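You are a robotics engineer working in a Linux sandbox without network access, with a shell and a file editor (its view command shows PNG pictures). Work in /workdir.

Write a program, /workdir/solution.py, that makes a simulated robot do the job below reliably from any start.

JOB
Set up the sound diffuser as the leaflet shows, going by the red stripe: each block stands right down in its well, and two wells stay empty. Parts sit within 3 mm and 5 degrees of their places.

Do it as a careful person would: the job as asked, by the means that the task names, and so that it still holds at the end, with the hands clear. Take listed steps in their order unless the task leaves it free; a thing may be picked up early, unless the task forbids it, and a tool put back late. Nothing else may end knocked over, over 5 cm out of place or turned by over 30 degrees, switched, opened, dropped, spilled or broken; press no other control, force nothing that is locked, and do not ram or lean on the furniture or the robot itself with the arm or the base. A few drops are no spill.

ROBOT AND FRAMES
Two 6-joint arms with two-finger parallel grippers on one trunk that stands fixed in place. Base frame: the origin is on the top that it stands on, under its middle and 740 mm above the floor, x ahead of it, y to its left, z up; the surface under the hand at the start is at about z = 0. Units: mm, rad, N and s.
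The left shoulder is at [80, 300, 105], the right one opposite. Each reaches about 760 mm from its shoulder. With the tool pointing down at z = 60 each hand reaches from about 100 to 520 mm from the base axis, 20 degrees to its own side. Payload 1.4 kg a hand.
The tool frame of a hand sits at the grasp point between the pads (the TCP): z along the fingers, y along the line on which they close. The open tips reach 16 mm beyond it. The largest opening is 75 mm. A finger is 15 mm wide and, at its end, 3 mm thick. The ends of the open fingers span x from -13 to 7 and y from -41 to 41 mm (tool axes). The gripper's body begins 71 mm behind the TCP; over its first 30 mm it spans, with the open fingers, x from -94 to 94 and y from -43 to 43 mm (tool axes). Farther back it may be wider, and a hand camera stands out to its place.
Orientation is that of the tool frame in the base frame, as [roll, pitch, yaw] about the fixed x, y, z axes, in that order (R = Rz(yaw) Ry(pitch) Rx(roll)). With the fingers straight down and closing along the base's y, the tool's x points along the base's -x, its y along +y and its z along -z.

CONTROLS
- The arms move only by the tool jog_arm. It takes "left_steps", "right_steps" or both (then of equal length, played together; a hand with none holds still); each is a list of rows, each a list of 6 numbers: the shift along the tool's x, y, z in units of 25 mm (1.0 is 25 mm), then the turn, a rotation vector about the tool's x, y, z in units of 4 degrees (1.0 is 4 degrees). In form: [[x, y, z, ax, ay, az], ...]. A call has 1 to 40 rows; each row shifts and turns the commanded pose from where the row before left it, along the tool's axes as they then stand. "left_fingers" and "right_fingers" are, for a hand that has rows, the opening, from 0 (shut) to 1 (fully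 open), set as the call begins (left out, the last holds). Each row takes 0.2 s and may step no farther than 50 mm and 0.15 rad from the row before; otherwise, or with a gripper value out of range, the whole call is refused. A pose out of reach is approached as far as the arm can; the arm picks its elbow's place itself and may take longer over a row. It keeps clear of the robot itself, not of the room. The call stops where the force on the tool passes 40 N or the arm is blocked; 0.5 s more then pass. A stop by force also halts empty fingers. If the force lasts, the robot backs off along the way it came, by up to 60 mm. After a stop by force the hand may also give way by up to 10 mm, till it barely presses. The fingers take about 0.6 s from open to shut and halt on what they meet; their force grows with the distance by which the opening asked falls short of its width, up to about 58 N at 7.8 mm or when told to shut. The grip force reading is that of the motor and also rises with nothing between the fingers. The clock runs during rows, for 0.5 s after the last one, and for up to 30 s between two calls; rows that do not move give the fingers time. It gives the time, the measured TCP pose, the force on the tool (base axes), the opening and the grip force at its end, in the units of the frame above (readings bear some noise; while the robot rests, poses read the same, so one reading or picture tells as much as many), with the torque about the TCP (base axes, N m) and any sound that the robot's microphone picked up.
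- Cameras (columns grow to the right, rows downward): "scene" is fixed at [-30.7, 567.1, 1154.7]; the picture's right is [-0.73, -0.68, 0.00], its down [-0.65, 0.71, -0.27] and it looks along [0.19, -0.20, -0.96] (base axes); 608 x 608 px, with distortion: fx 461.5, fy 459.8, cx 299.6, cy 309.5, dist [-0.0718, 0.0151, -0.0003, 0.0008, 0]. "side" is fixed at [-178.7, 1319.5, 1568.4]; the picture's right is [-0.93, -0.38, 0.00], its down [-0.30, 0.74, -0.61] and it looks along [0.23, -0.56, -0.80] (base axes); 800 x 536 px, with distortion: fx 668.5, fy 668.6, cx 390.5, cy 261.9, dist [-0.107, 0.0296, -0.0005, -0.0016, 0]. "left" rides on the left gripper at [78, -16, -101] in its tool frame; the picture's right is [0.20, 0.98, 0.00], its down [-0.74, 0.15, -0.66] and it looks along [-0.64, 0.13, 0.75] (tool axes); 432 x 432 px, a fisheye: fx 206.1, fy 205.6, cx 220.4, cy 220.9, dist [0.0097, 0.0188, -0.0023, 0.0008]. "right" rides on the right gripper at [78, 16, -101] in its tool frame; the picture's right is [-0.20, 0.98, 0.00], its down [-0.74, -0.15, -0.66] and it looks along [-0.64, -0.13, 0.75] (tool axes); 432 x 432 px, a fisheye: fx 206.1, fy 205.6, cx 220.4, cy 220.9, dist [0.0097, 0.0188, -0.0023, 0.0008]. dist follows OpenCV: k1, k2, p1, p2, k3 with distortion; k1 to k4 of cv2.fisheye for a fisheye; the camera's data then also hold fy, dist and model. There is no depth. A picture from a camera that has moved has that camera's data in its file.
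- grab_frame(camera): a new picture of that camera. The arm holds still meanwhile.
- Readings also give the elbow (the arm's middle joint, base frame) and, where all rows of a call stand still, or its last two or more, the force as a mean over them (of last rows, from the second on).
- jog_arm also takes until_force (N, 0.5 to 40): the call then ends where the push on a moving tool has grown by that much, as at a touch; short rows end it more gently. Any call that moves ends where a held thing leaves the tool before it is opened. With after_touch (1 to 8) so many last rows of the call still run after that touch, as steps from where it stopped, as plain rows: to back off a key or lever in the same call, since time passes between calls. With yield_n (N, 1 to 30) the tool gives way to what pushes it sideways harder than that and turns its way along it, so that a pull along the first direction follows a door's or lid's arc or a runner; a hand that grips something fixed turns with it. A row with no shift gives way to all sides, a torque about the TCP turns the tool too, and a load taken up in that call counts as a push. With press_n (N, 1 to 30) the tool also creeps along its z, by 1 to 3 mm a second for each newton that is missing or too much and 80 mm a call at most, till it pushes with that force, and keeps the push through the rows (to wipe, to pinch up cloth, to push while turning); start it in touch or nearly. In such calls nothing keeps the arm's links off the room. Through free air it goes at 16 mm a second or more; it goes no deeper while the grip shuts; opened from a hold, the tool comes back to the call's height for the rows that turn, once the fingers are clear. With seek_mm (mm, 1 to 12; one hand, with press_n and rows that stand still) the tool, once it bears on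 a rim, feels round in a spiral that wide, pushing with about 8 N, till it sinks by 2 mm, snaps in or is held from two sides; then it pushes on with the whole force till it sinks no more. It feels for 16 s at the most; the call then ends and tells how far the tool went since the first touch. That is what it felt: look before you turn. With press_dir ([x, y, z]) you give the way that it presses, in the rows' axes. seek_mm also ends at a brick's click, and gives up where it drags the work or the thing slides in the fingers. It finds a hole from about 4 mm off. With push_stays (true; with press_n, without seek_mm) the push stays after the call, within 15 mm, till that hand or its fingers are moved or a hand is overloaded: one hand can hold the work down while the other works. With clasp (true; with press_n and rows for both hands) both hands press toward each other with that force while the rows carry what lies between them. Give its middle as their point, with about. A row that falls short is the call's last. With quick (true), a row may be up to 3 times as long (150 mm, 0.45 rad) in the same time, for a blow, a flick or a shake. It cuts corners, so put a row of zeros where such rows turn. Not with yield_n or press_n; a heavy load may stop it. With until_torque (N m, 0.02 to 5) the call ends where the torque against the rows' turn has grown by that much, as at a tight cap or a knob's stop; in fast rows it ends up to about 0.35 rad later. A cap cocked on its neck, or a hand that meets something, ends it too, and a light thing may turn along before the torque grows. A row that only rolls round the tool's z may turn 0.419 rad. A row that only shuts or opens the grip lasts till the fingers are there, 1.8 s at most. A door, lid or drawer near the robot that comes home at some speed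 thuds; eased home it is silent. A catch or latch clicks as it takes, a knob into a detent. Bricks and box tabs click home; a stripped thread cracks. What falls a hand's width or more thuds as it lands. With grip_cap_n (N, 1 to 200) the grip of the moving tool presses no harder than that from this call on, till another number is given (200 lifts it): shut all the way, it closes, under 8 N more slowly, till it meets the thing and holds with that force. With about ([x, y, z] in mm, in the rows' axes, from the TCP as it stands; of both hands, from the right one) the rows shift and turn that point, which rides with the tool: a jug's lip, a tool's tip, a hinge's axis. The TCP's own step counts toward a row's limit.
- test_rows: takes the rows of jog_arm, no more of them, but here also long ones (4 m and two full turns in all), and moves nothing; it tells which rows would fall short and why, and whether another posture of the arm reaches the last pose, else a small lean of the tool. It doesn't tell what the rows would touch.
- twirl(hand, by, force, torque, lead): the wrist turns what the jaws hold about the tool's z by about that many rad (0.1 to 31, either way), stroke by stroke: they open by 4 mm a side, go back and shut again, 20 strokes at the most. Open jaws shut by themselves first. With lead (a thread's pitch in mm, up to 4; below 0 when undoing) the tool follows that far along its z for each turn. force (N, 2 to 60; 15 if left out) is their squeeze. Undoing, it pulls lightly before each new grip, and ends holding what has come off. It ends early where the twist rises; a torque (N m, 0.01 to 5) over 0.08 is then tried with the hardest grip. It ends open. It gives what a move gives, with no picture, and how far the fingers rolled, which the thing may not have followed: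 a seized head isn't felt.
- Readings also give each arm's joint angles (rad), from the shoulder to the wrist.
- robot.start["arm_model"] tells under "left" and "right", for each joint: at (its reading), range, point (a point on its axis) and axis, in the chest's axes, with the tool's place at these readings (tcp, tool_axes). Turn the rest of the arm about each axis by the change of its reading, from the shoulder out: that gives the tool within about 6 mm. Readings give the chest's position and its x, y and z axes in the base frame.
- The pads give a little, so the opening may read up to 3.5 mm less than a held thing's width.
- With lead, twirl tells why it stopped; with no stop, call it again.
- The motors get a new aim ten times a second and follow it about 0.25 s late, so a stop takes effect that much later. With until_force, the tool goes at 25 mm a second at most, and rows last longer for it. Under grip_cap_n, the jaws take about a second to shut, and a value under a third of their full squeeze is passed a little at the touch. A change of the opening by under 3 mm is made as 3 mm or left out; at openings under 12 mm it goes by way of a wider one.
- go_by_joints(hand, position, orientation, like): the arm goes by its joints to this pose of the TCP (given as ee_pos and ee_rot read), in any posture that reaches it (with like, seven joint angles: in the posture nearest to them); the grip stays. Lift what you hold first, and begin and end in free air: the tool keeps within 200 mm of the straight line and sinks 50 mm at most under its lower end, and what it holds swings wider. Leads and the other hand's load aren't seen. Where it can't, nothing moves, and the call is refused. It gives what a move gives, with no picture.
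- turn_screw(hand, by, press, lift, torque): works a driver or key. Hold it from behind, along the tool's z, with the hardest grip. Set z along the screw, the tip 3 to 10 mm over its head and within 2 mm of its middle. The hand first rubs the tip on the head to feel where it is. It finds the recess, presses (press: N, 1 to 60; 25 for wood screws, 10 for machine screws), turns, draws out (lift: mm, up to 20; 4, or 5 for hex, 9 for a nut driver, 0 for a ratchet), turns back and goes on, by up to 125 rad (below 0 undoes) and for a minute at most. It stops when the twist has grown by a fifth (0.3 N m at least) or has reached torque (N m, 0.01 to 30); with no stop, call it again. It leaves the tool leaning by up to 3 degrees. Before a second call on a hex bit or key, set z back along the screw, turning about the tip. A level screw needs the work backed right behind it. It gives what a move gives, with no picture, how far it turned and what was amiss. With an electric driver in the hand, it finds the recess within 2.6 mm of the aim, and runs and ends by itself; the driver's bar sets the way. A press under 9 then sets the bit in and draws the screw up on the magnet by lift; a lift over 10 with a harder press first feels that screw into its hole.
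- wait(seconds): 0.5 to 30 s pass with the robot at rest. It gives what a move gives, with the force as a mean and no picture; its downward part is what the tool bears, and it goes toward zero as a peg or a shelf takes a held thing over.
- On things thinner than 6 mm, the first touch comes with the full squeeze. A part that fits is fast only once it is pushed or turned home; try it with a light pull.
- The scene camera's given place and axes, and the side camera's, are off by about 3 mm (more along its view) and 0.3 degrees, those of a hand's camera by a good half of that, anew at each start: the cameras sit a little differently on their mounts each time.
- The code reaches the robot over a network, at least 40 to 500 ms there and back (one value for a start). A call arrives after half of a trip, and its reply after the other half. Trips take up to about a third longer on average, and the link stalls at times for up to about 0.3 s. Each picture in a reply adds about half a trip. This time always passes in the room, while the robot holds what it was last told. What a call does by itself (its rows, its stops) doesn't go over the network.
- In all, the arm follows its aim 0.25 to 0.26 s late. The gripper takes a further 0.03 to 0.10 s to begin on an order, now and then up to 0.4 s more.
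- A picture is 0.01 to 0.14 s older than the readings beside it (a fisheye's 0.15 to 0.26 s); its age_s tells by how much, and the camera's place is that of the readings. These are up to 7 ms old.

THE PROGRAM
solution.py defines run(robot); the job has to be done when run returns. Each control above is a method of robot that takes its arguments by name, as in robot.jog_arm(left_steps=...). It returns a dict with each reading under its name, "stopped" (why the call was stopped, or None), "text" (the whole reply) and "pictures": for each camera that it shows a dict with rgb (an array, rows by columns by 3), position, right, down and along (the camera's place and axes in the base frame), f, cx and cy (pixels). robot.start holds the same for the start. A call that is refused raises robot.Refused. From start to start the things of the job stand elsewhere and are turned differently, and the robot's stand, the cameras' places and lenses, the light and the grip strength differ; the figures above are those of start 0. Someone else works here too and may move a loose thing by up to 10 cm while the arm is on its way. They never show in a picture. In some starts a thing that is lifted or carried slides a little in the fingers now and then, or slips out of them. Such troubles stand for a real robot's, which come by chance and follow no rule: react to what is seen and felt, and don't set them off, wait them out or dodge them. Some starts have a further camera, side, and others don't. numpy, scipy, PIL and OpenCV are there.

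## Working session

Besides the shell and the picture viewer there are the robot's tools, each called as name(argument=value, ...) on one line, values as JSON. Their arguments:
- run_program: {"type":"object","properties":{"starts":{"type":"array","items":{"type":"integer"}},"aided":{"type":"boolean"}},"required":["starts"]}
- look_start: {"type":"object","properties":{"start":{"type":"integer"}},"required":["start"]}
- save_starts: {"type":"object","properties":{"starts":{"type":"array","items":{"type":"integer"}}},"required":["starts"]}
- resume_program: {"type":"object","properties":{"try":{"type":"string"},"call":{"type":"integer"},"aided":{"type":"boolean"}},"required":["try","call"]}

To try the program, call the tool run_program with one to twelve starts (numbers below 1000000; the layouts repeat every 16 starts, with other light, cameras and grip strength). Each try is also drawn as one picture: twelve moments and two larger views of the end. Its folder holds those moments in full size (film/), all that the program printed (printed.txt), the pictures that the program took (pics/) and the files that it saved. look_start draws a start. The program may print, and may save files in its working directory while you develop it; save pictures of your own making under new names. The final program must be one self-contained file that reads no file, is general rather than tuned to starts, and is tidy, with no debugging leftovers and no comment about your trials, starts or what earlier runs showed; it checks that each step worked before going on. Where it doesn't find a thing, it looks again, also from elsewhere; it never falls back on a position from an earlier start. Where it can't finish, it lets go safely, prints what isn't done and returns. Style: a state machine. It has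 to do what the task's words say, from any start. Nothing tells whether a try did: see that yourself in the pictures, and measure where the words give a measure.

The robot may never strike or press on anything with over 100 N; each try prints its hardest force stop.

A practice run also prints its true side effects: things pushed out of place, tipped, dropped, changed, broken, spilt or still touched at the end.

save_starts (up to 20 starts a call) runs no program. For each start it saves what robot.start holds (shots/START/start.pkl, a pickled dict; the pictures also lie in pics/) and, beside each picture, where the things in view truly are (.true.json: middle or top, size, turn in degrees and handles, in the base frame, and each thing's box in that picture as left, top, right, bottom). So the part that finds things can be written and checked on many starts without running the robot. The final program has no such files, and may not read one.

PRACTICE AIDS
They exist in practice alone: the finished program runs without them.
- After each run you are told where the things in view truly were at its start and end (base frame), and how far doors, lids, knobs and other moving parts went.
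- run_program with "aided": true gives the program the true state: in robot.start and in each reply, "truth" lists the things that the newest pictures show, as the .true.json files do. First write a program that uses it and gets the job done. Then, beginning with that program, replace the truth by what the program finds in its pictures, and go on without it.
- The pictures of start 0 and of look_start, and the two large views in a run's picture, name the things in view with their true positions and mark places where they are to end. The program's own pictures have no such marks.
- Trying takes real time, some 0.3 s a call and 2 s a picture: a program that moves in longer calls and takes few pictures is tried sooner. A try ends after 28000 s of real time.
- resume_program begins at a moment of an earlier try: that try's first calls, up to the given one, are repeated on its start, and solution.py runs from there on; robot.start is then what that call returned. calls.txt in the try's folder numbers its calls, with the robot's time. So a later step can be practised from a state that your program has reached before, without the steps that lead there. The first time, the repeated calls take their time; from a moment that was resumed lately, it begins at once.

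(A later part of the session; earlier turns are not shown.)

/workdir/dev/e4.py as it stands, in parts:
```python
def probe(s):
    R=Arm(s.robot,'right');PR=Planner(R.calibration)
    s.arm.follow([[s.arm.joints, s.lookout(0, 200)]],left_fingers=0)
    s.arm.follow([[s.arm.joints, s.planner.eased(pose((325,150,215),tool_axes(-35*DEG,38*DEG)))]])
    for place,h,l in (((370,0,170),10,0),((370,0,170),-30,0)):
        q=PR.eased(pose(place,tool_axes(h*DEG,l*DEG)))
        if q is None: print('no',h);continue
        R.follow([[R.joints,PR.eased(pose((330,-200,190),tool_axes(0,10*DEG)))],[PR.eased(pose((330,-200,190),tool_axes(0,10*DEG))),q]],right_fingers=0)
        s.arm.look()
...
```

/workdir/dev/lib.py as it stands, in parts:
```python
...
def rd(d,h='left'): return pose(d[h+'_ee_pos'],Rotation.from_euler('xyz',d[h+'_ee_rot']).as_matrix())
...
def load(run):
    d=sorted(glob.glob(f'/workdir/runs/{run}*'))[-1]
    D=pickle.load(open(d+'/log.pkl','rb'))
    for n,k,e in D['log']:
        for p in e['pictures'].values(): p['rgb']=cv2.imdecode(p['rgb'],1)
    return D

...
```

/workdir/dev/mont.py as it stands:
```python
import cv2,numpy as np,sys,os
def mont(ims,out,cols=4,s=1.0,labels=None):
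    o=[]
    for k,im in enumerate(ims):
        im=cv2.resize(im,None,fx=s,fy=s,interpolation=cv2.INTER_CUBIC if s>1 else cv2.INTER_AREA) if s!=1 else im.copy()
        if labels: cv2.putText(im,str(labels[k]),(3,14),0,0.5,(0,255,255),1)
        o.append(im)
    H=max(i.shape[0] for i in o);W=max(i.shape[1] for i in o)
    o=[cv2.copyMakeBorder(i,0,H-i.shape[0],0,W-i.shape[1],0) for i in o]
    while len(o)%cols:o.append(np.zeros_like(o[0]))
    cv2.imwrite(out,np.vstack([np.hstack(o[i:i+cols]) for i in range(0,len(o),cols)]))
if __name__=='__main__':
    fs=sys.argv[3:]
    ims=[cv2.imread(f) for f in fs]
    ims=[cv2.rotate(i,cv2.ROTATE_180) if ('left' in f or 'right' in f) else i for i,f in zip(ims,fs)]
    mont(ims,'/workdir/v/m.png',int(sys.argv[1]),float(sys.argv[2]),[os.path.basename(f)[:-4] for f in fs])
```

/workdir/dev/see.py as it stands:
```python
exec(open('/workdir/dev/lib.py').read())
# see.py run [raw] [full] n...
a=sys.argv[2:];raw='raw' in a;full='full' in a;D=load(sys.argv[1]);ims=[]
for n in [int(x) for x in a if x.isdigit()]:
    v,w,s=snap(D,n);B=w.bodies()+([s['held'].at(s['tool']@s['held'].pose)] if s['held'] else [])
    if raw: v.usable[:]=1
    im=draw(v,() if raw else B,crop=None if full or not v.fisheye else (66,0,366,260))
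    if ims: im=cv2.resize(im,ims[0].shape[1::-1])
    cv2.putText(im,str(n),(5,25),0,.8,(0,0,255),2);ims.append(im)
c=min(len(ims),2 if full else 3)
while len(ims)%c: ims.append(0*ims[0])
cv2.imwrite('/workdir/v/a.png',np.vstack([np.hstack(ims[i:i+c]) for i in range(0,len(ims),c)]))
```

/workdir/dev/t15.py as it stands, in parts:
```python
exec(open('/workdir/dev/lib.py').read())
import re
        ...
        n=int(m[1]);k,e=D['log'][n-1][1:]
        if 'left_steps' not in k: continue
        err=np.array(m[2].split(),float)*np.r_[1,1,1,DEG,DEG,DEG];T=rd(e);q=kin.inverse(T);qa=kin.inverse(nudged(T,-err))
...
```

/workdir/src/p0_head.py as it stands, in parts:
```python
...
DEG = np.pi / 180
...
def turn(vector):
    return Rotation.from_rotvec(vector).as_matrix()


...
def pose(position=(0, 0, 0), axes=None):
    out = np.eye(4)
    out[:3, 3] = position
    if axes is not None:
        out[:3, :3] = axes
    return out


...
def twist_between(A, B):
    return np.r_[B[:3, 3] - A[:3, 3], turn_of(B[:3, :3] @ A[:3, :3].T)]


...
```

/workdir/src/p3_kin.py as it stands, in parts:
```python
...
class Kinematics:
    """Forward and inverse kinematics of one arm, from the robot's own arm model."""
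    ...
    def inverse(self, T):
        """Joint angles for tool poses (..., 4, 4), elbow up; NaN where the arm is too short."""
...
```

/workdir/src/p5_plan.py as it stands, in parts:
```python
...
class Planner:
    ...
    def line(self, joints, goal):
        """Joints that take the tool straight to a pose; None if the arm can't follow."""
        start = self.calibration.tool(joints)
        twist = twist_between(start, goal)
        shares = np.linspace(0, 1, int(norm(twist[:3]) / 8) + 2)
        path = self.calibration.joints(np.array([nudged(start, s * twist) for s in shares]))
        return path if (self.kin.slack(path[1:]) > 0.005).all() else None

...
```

```bash
cd /workdir; cat > dev/sum.py <<'E'
import sys,re,glob
# one line per block: states in short
S=dict(CHOOSE='C',APPROACH='A',TAKE='T',CARRY='c',ALIGN='a',INSERT='I',RELEASE='R',SURVEY='[S]',FIND_FRAME='[F]',DROPPED='[DROP]',CALIBRATE='[cal]',READ_PLAN='[read]',WITHDRAW='',FINISH='[fin]')
for d in sorted(sum((glob.glob(f'/workdir/runs/{a}*') for a in sys.argv[1:]),[])):
    out=''
    for l in open(d+'/log.txt'):
        m=re.match(r'([A-Z_]+) (\d+) -> (\w+) ?(.*)',l)
        if m:
            out+=S.get(m[1],'['+m[1].lower()+']')
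            if m[1]=='APPROACH' and m[3]=='take': out+='<'+m[4][0]+''.join(re.findall(r'\((\d), (\d)\)',m[4])[0] if re.findall(r'\((\d), (\d)\)',m[4]) else '')+'>'
            if m[1]=='RELEASE': out+=m[2]+' '
        elif '!!' in l: out+='!'
        elif 'NO ROUTE' in l or 'NO LINE' in l: out+='?'
        elif re.match(r'\S*(Error|Stuck|Refused)',l): out+=' '+l.strip()
    print(d.split('/')[-1],out)
E
python3 dev/sum.py 016; grep -A400 'APPROACH.*take t' runs/016_start0/log.txt | tac | sed '/APPROACH.*take/q' | tac | grep -v '^[A-Z]* [0-9]* -> align' | cut -c1-170 | head -24
```

```text
016_start0 [F][cal][read][S]CA<w31>TcaaaIR53 CA<w13>TcaaIR68 CA<w24>TcaaIaaaIR91 CA<w01>TcaaaaaIR114 CA<w20>TcaaIR129 CA<o33>TcaaaIR147 CA<o04>TcaaaaaIR171 CA<o10>TcaaaIR189 CA<o12>TcaaIR204 CA<t30>TcaaaaaaIR228 CA<t23>TcaaaaIR247 CA<t34>TcaaaaaaaaaaaaaaIaIaIaIaIaIa <run_path>.Stuck: could not get the block into its well
016_start1 [F][cal][read][S]CA<w20>TCA<w31>TcaaaIR59 CA<w24>TcaaIR75 CA<w01>TcaaaIR94 CA<w20>TcaaIR111 CA<w13>TcaaaIR129 CA<o33>TcaaIaaaIaIaIaIaIa <run_path>.Stuck: could not get the block into its well
APPROACH 250 -> take t(246,463,52|-2,1|2.7) (3, 4) grasp [ 0.  -0.  32.5] lean 25 head 88 gap [16.3]
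   move 251 t 690.9 [246.1 461.9 121.3] err [-0.2 -0.5 -0.2 -0.   0.1  0.1] F [0.6, 0.8, -0.1] w 49.2 
   move 252 t 694.7 [245.6 462.3  84.5] err [-0.7 -0.   0.   0.   0.1  0.1] F [-0.5, -0.7, -0.3] w 49.2 
   fingers 0 35.2 57.9 [0.23, -0.01, 0.04]
TAKE 253 -> carry 
   move 255 t 708.9 [316.  170.9 210.4] err [-1.   0.2 -1.8  0.3  0.6 -0. ] F [-0.6, 0.1, -1.1] w 35.2 
   load 256 off [ -2.9  -3.3 106.3] [-0.7  0.6 -0. ] held [10.5 -0.2 30. ] [ 0.2 22.8  0.1] 37/0.65 46/0.84 38/0.68 frame 141/0.72 [256.  252.9] 0.0
   move 257 t 712.3 [318.5 173.2 209.9] err [ 0.5 -0.  -0.6  0.2  0.1  0.2] F [0.7, 0.4, -0.9] w 35.2 
   load 258 off [  0.3   0.  104.8] [-0.2  0.1  0.4] held [10.4 -0.2 30.8] [ 0.2 22.6 -0. ] 41/0.72 46/0.84 38/0.68 frame 152/0.69 [256.4 252.7] -0.1
   move 259 t 717.9 [321.  172.1 123.5] err [ 2.8 -1.   0.5 -0.3 -0.9 -0.2] F [-0.9, -0.7, -1.5] w 35.2 
   load 260 off [ 5.  -2.8 16.2] [-1.5 -1.4 -0.1] held [11.6 -0.4 32.5] [-0.  21.4 -0. ] 30/1.00 30/1.00 23/0.77 frame 134/0.74 [255.5 253.6] -0.1
   move 261 t 721.5 [321.2 171.9 123.6] err [ 3.2 -0.8  0.2 -0.2 -0.8 -0.1] F [0.3, -0.3, -1.6] w 35.2 
   load 262 off [ 4.7 -0.7 15.8] [-0.2 -0.8  0. ] held [11.5 -0.3 32.8] [ 0.  21.3 -0.1] 30/1.00 31/1.00 25/0.76 frame 145/0.71 [255.5 252.6] -0.1
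   move 263 t 724.9 [321.5 170.8 124.5] err [ 3.7 -1.3  1.  -0.3 -0.8 -0.1] F [-1.3, 0.4, -0.8] w 35.2 
   load 264 off [ 4.8 -2.8 16.6] [-0.5 -0.9 -0.2] held [11.5 -0.3 32.8] [-0.  21.3 -0.1] 31/1.00 31/1.00 27/0.79 frame 145/0.73 [255.5 253.3] -0.0
   move 265 t 728.3 [321.2 172.  124.5] err [ 3.2 -0.8 -0.1 -0.1 -0.8 -0.2] F [-1.7, 1.0, -2.0] w 35.2 
   load 266 off [ 4.8 -0.3 16.8] [-0.1 -0.9  0.1] held [11.4 -0.3 32.9] [ 0.  21.3 -0.1] 30/1.00 31/1.00 25/0.78 frame 154/0.74 [255.3 252.7] -0.2
   move 267 t 732.0 [321.1 171.5 124.6] err [ 3.6 -0.6 -0.  -0.1 -1.   0.1] F [-0.1, 0.0, 0.0] w 35.2 
   load 268 off [ 4.8 -1.2 16.8] [-0.1 -1.1 -0. ] held [11.5 -0.3 32.9] [-0.  21.3 -0.1] 31/1.00 31/1.00 27/0.82 frame 149/0.72 [255.5 252.9] -0.1
   move 269 t 735.4 [321.1 171.3 125.1] err [ 3.3 -1.1  0.7 -0.2 -0.9 -0.1] F [0.4, 0.2, -0.9] w 35.2 
   load 270 off [ 4.6 -1.6 17.5] [-0.4 -1.  -0.1] held [11.4 -0.3 32.9] [ 0.  21.3 -0.1] 31/1.00 30/1.00 26/0.79 frame 150/0.73 [255.5 253.1] -0.1
   move 271 t 738.8 [321.1 171.8 125.4] err [ 3.3 -0.7  0.4 -0.1 -1.  -0.1] F [-1.6, -0.5, -1.2] w 35.2 
   load 272 off [ 4.5 -1.3 17.5] [-0.1 -1.  -0.1] held [11.3 -0.3 33. ] [-0.  21.3 -0.1] 31/1.00 31/1.00 26/0.76 frame 151/0.73 [255.6 253.2] -0.1
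   move 273 t 742.2 [321.2 171.6 125.3] err [ 3.3 -1.3  0.2 -0.3 -0.9 -0.1] F [-0.5, -0.7, -0.9] w 35.2 
```

```bash
cd /workdir && tail -n 22 runs/016_start0/log.txt | grep -E 'move|load' | cut -c1-170; echo; sed -n '/APPROACH.*take o/,$p' runs/016_start1/log.txt | grep -E 'move|load|APPR' | cut -c1-170 | head -24; python3 dev/see.py 016_start0 258 264 304 && cp v/a.png v/b.png && python3 dev/see.py 016_start1 139 141 149 && python3 -c "
import cv2,numpy as np
cv2.imwrite('/workdir/v/a.png',np.vstack([cv2.imread('/workdir/v/b.png'),cv2.imread('/workdir/v/a.png')]))"
```

```text
   load 302 off [ 2.7 -1.8 21.6] [-0.2 -0.9 -0.5] held [11.5 -0.2 32.5] [-0.  21.9 -0. ] 32/1.00 32/1.00 29/0.88 frame 149/0.73 [255.9 253.5] 0.0
   move 303 t 802.4 [319.6 170.9 119.1] err [ 1.2 -2.2 13.8 -1.  -2.1  0.2] F [-2.5, 0.6, 5.9] w 35.2 
   load 304 off [ 5.4 -2.4 12.9] [-0.8 -2.2  0.6] held [11.5 -0.3 32.4] [-0.  22.2 -0. ] 27/1.00 27/1.00 27/0.90 frame 133/0.68 [255.2 253. ] -0.4
   move 305 t 806.1 [319.4 171.6 128.9] err [ 2.1 -0.7  0.6  0.  -0.9 -0.1] F [-1.4, 0.0, -2.1] w 35.2 
   load 306 off [ 2.6 -1.4 21.8] [-0.2 -0.9 -0.4] held [11.5 -0.2 32.4] [-0.  22.1  0. ] 32/1.00 32/1.00 28/0.88 frame 148/0.73 [255.9 253.1] -0.1

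APPROACH 132 -> take o(179,430,41|-3,0|2.8) (3, 3) grasp [ 0.  0. 20.] lean 24 head -3 gap [14.]
   move 133 t 450.9 [178.7 429.7  98.1] err [-0.3 -0.   0.2 -0.1 -0.1  0.1] F [-0.1, 0.1, -0.7] w 49.1 
   move 134 t 455.1 [179.7 429.1  61.1] err [ 0.6 -0.7  0.2 -0.1 -0.1 -0.1] F [0.4, 2.2, 0.7] w 49.1 
   move 136 t 463.7 [318.4 212.6 136.9] err [-1.5 -0.5 -0.3 -0.1  0.2 -0.2] F [0.9, 0.5, -0.2] w 35.1 
   load 137 off [-1.9 -0.  57. ] [ 0.   1.2 -0.1] held [ 8.4 -0.7 17.7] [-0.1 25.3  0. ] 35/0.69 36/0.69 32/0.62 frame 311/0.72 [257.2 253.8] -0.3
   move 138 t 469.1 [318.8 213.   97.3] err [-0.2 -0.1 -0.6  0.1  0.2 -0.1] F [0.0, -0.3, 0.4] w 35.1 
   load 139 off [-0.5  0.6 17.1] [0.2 0.7 0.1] held [ 8.3 -0.8 17.9] [-0.1 25.6 -0.1] 41/0.79 41/0.79 35/0.70 frame 333/0.77 [257.4 253.7] -0.3
   move 140 t 474.6 [319.6 212.3  79.5] err [ 1.  -0.8  0.7 -0.1 -0.3  0. ] F [1.4, -0.4, 0.1] w 35.1 
   load 141 off [-4.  -0.8 10.5] [-0.1  6.5  0.1] held [ 4.1 -1.1  7.6] [ 0.1 32.4 -0.3] 24/0.69 16/0.43 33/0.66 frame 282/0.72 [257.1 253.8] -0.3
   move 142 t 479.7 [315.4 212.7  89.2] err [-2.7 -0.8 -2.1 -0.2  0.7 -0.1] F [0.0, 0.3, -1.1] w 35.1 
   load 143 off [-2.1 -0.2 19. ] [ 0.  -1.4 -0.4] held [ 4.4 -0.9  8.6] [ 0.  30.5 -0.1] 28/0.57 14/0.30 17/0.41 frame 255/0.69 [257.3 253.5] -0.2
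   move 144 t 484.0 [316.6 213.   87.6] err [-1.8 -0.2 -0.9 -0.   0.6 -0.1] F [-0.1, 0.5, -1.2] w 35.1 
   load 145 off [-2.4 -0.4 17.1] [-0.1  0.6  0.1] held [ 4.3 -1.   8.7] [ 0.2 30.4 -0.3] 21/0.43 14/0.28 9/0.30 frame 257/0.65 [257.4 254. ] -0.3
   move 146 t 488.4 [316.4 213.   87.4] err [-1.8 -0.9 -1.4 -0.1  0.4 -0. ] F [0.3, 0.1, -0.6] w 35.1 
   load 147 off [-1.9 -0.3 17. ] [ 0.1  0.2 -0.2] held [ 4.  -1.   8.9] [ 0.1 30.2 -0.2] 21/0.43 20/0.39 9/0.30 frame 262/0.67 [257.3 254.1] -0.2
   move 148 t 493.8 [316.2 213.   80.2] err [-1.7 -0.9 10.8 -0.4 -0.6  0. ] F [-3.7, 1.1, 8.5] w 35.1 
   load 149 off [-1.4 -0.1 10.7] [-0.7 -1.1  0.2] held [ 3.8 -0.9  8.9] [ 0.1 29.9 -0.3] 21/0.54 10/0.26 13/0.33 frame 240/0.68 [257.7 253.3] -0.3
   move 150 t 498.5 [316.7 212.1  89.4] err [-1.7 -0.5 -2.2  0.   0.2 -0.2] F [0.1, 0.7, -1.7] w 35.1 
   load 151 off [-1.6 -0.1 19.1] [0.5 0.5 0. ] held [ 3.9 -1.   8.9] [ 0.1 30.  -0.2] 23/0.47 21/0.41 12/0.31 frame 263/0.67 [257.4 253.4] -0.4
   move 152 t 504.3 [316.7 213.5  80.1] err [-1.1  0.4 10.8 -0.3 -0.7  0.3] F [-3.3, -0.7, 9.0] w 35.1 
   load 153 off [-1.3 -0.1 10.5] [-0.4 -0.6  0.1] held [ 3.9 -0.8  8.9] [-0.  30.1 -0.1] 22/0.56 13/0.33 13/0.30 frame 224/0.63 [257.6 254.2] -0.3
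   move 154 t 508.9 [317.  213.   89.8] err [-1.2 -0.6 -1.9  0.   0.3 -0.1] F [0.6, -0.6, -0.8] w 35.1 
   load 155 off [-1.9  0.1 19.1] [0.1 0.9 0.1] held [ 4.2 -1.   9. ] [ 0.1 30.6 -0.3] 25/0.50 24/0.49 11/0.33 frame 257/0.67 [257.3 253.8] -0.2
   move 156 t 514.5 [316.4 213.9  79.8] err [-1.4  0.3 10.5 -0.4 -0.6  0.2] F [-2.7, 0.5, 8.6] w 35.1 
```

View /workdir/v/a.png

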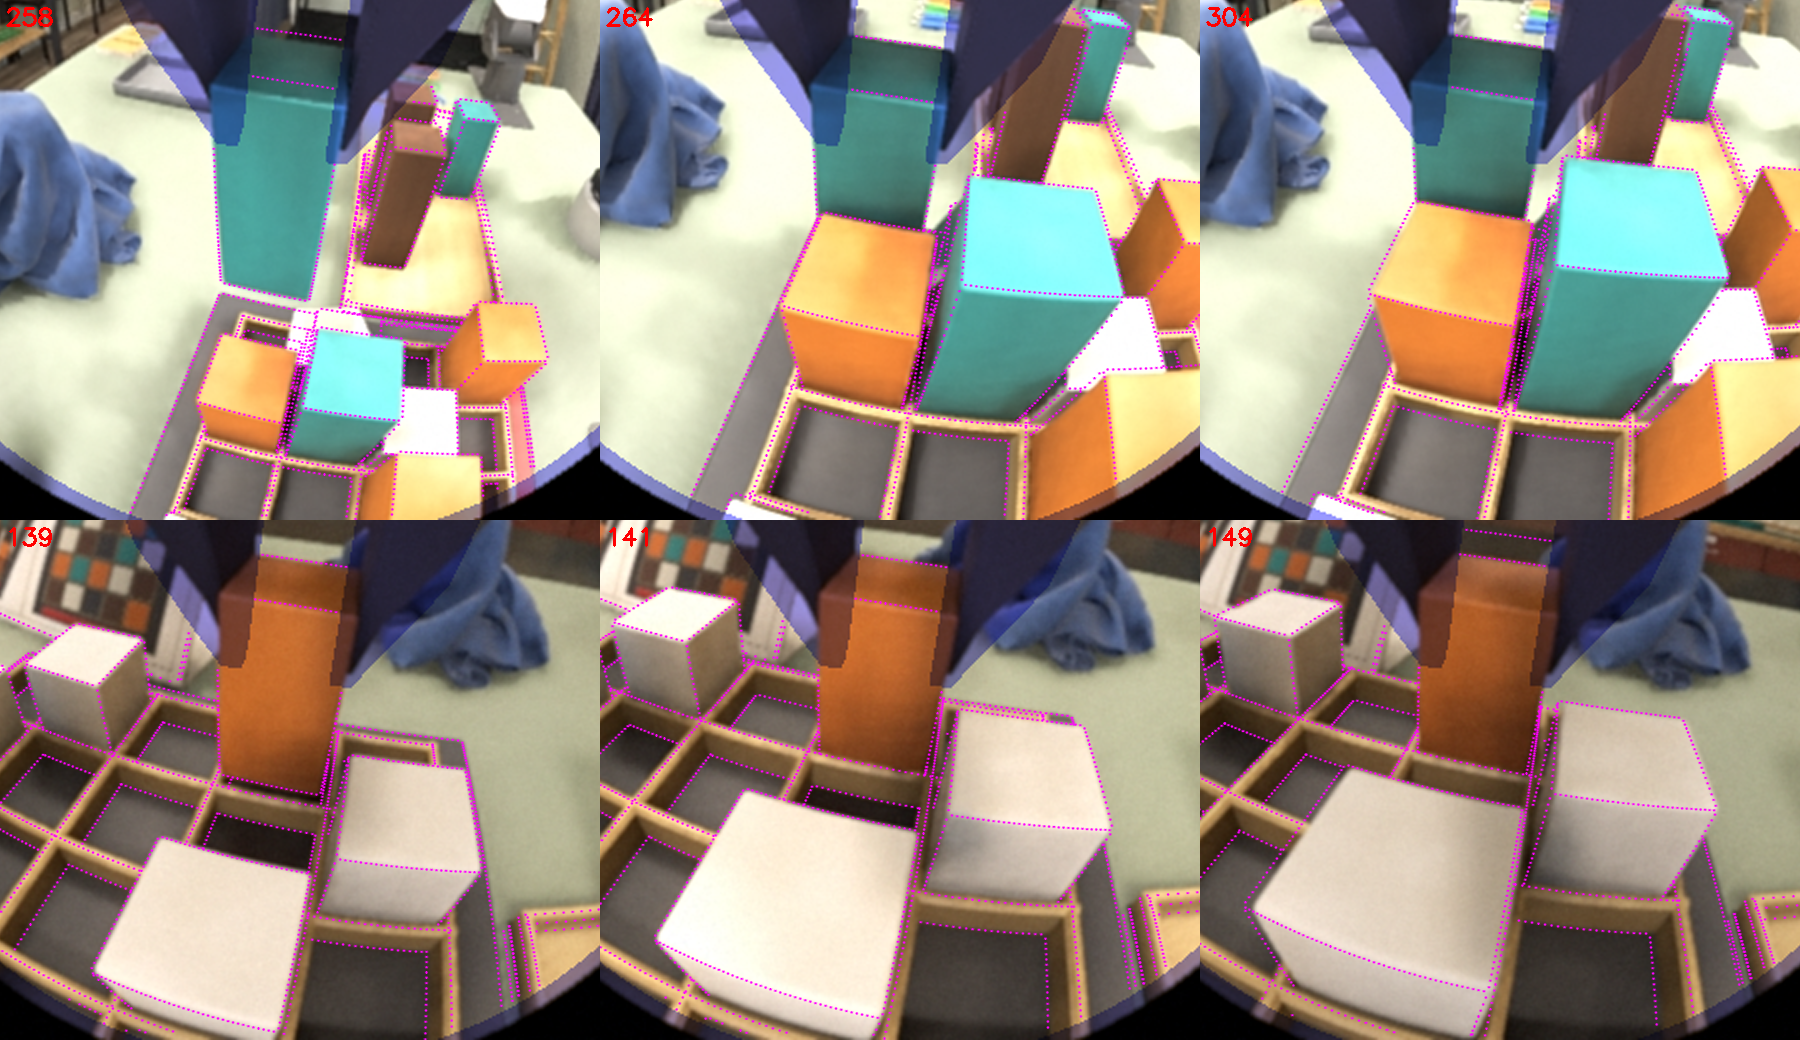

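```bash
cd /workdir && cat > dev/t16.py <<'E'
exec(open('/workdir/dev/lib.py').read())
D=load(sys.argv[1]);st=D['start'];kin=Kinematics(st,'left');aim=kin.tool;R=[]
for i,(n,k,e) in enumerate(D['log']):
    if n=='jog_arm' and 'left_steps' in k:
        for r in np.array(k['left_steps']): aim=aim@pose(r[:3]*25,turn(r[3:]*4*DEG))
        if len(k['left_steps'])!=40 and 'left_fingers' not in k: R.append(np.r_[i+1,twist_between(aim,rd(e))/np.r_[1,1,1,DEG,DEG,DEG],(kin.inverse(rd(e))-kin.inverse(aim))*1000])
R=np.array(R)
W=1500;im=np.full((12*70,W,3),255,np.uint8)
for j in range(12):
    sc=[5,5,5,20,20,20,1.5,1.5,1.5,1.5,1.5,1.5][j];y0=35+70*j;cv2.line(im,(0,y0),(W,y0),(200,200,200))
    cv2.polylines(im,[np.column_stack([R[:,0]/R[-1,0]*(W-1),y0-R[:,j+1]*sc]).astype(np.int32)],False,(200,0,0),1,cv2.LINE_AA);cv2.putText(im,f"{'x y z rx ry rz 1 2 3 4 5 6'.split()[j]} +-{35/sc:.1f}",(2,y0-20),0,.4,(0,0,255))
cv2.imwrite('v/a.png',im);print(R.mean(0),R.std(0),sep='\n');print(R[(R[:,0]>250)&(R[:,0]<266)].round(1))
E
python3 dev/t16.py 016_start0
```

```text
[155.89   0.94   0.21   0.39   0.02  -0.07  -0.06  -0.14   2.43  -3.79   0.6    1.2   -1.39]
[89.43  1.19  0.68  2.95  0.23  0.45  0.14  2.91  6.65  6.13  5.77  2.29  3.71]
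[[251.    1.7  -0.3  -0.   -0.    0.1  -0.    5.7   5.9  -4.6   1.2   2.1   5.1]
 [252.    1.3   0.2   0.2   0.    0.1  -0.    3.6   4.7  -4.4   0.7   2.1   2.7]
 [255.    0.3   0.3  -1.6   0.3   0.6  -0.1  -0.9   9.4  -4.6   7.4   0.3  -3.8]
 [257.    1.1   0.1  -1.4   0.4   0.4   0.    0.5  10.5  -6.4   4.7   4.1   0.4]
 [259.    3.   -0.5  -0.3  -0.1  -0.6  -0.4  -1.5   3.4  -0.9  -9.5  -0.2  -8.5]
 [261.    3.4  -0.4  -0.7  -0.1  -0.5  -0.2  -2.4   6.2  -2.6  -8.8   0.6  -6.9]
 [263.    3.9  -0.8   0.1  -0.1  -0.5  -0.2  -1.7   8.1  -7.5  -6.7   0.2  -6.4]
 [265.    3.4  -0.4  -1.    0.1  -0.5  -0.3  -0.9   6.4  -1.8  -9.6   3.1  -7.4]]
```

View /workdir/v/a.png

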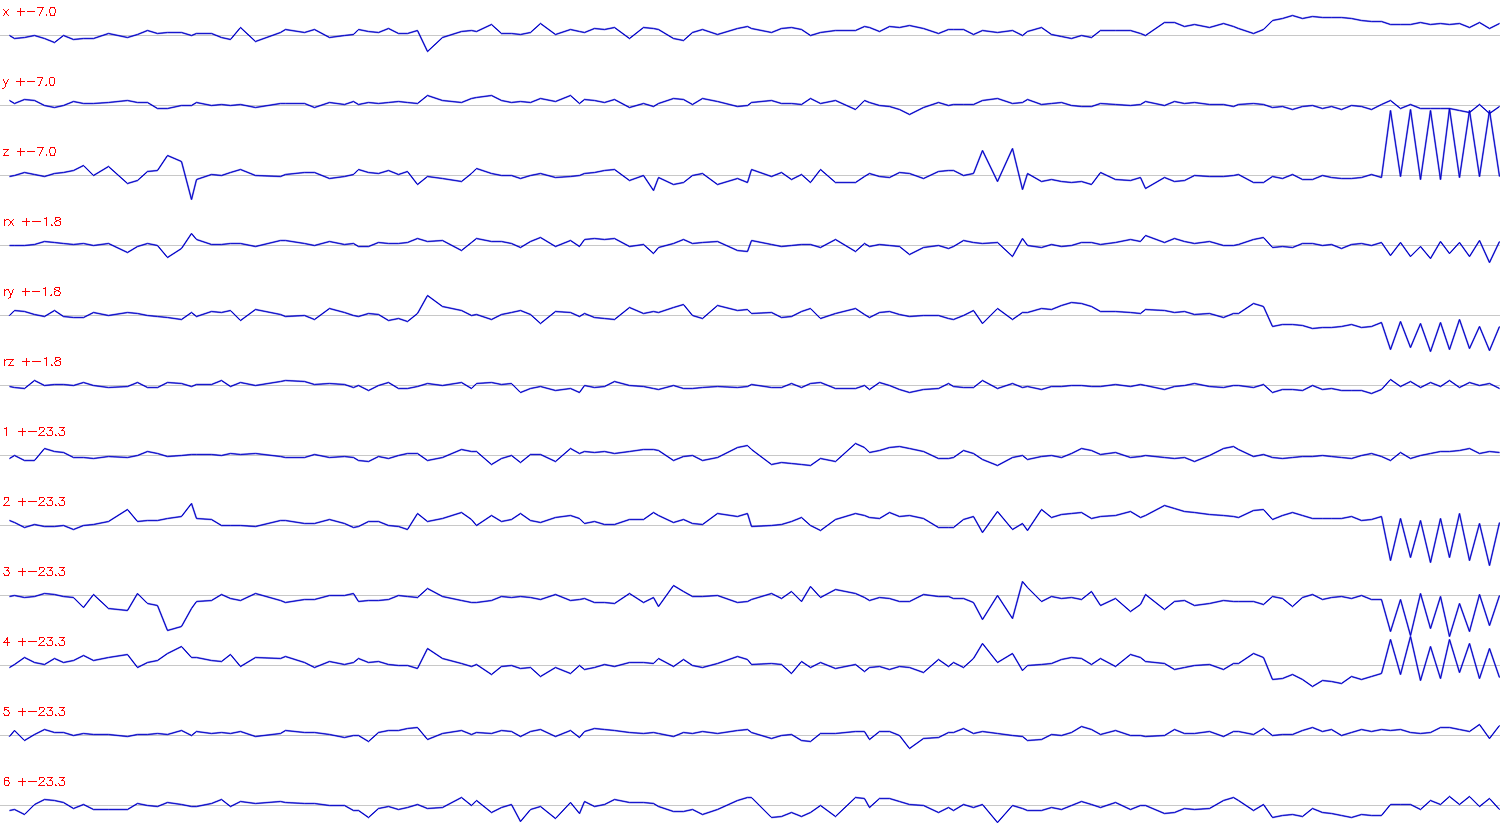

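```bash
cd /workdir && sed -n '/APPROACH 71/,/RELEASE/p' runs/016_start0/log.txt | grep -E 'move|load|APPR' | cut -c1-160; python3 dev/see.py 016_start0 78 80 86 88 91 258
```

```text
APPROACH 71 -> take w(176,75,28|0,0|2.2) (2, 4) grasp [ 0.   0.  19.5] lean 12 head -90 gap [4.7]
   move 72 t 227.4 [175.8  75.6  84.9] err [-0.2  0.7  0.1 -0.  -0.1 -0.2] F [-0.3, 0.8, -0.6] w 49.0 
   move 73 t 231.1 [176.7  74.9  49. ] err [ 0.7  0.   1.3 -0.1 -0.1 -0.1] F [-0.2, -0.2, 0.5] w 49.0 
   move 75 t 241.0 [276.4 170.5 125.8] err [ 0.5  0.4  0.5 -0.2  0.  -0.3] F [-0.3, 0.1, -0.7] w 35.1 
   load 76 off [-1.   0.7 56.7] [0.1 0.5 0. ] held [ 5.4  0.2 19.3] [ 0.2 12.9 -0.2] 33/0.80 34/0.81 34/0.81 frame 569/0.86 [255.4 252.1] -0.1
   move 77 t 245.4 [277.1 169.9  87.1] err [ 0.   0.  -0.   0.2 -0.   0.1] F [0.0, 0.0, -0.8] w 35.1 
   load 78 off [-0.3  0.3 18.4] [0.2 0.1 0.4] held [ 5.8 -0.3 18.4] [ 0.1 13.  -0.2] 29/0.85 27/0.82 19/0.54 frame 460/0.81 [255.3 251.4] -0.3
   move 79 t 250.1 [278.1 169.9  67.8] err [ 0.9  0.3  0.6  0.1 -0.3  0.3] F [-1.3, 0.6, -0.4] w 35.1 
   load 80 off [13.4 -0.1 -9.2] [  0.2 -25.6   0.3] held [ 5.7 -0.7 29.2] [ -0.  -12.1  -0.1] 14/0.48 18/0.60 23/0.74 frame 417/0.77 [255.  251.1] -0.3
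   move 81 t 256.7 [287.1 170.2  98.6] err [-0.2  0.4 -0.1  0.1 -0.2 -0.1] F [-0.3, -0.1, -0.4] w 35.1 
   load 82 off [-6.6 -1.1 26.8] [-0.  -2.3 -0.1] held [15.1 -0.7 25.8] [ -0.1 -13.8  -0.2] 19/0.61 20/0.57 29/0.64 frame 511/0.74 [253.6 252.4] -0.2
   move 83 t 260.3 [295.5 171.2  98.2] err [-0.1  0.2  0.5  0.2 -0.4 -0.1] F [-0.4, -0.4, 0.6] w 35.1 
   load 84 off [-1.  -0.1 27.1] [ 0.1  1.  -0.1] held [16.  -0.6 26.1] [ -0.1 -12.6  -0.2] 29/0.62 29/0.63 29/0.63 frame 516/0.76 [253.4 252.8] -0.2
   move 85 t 264.0 [296.2 171.2  87.3] err [ 0.5 -0.1 -2.2  0.4  0.   0.1] F [0.1, -0.5, -0.8] w 35.1 
   load 86 off [-0.5  0.4 15.9] [0.2 1.3 0.1] held [16.4 -0.6 26.4] [ -0.1 -11.3  -0.2] 28/0.60 29/0.63 27/0.61 frame 556/0.80 [253.6 252.5] -0.2
   move 87 t 268.4 [292.  172.5  70.2] err [-3.8  1.7 -0.6  0.2  0.9  0.2] F [-2.7, 0.0, -1.3] w 35.1 
   load 88 off [-4.8  0.9 -1.4] [ 0.2  1.2 -0.1] held [15.9 -0.6 26.3] [ -0.1 -11.1  -0. ] 18/0.49 18/0.49 9/0.19 frame 507/0.73 [254.1 253.2] -0.1
   move 90 t 273.8 [295.  172.4 101.1] err [-1.   0.7 -0.9  0.2  0.3  0.1] F [2.3, -0.8, -0.8] w 46.0 
```

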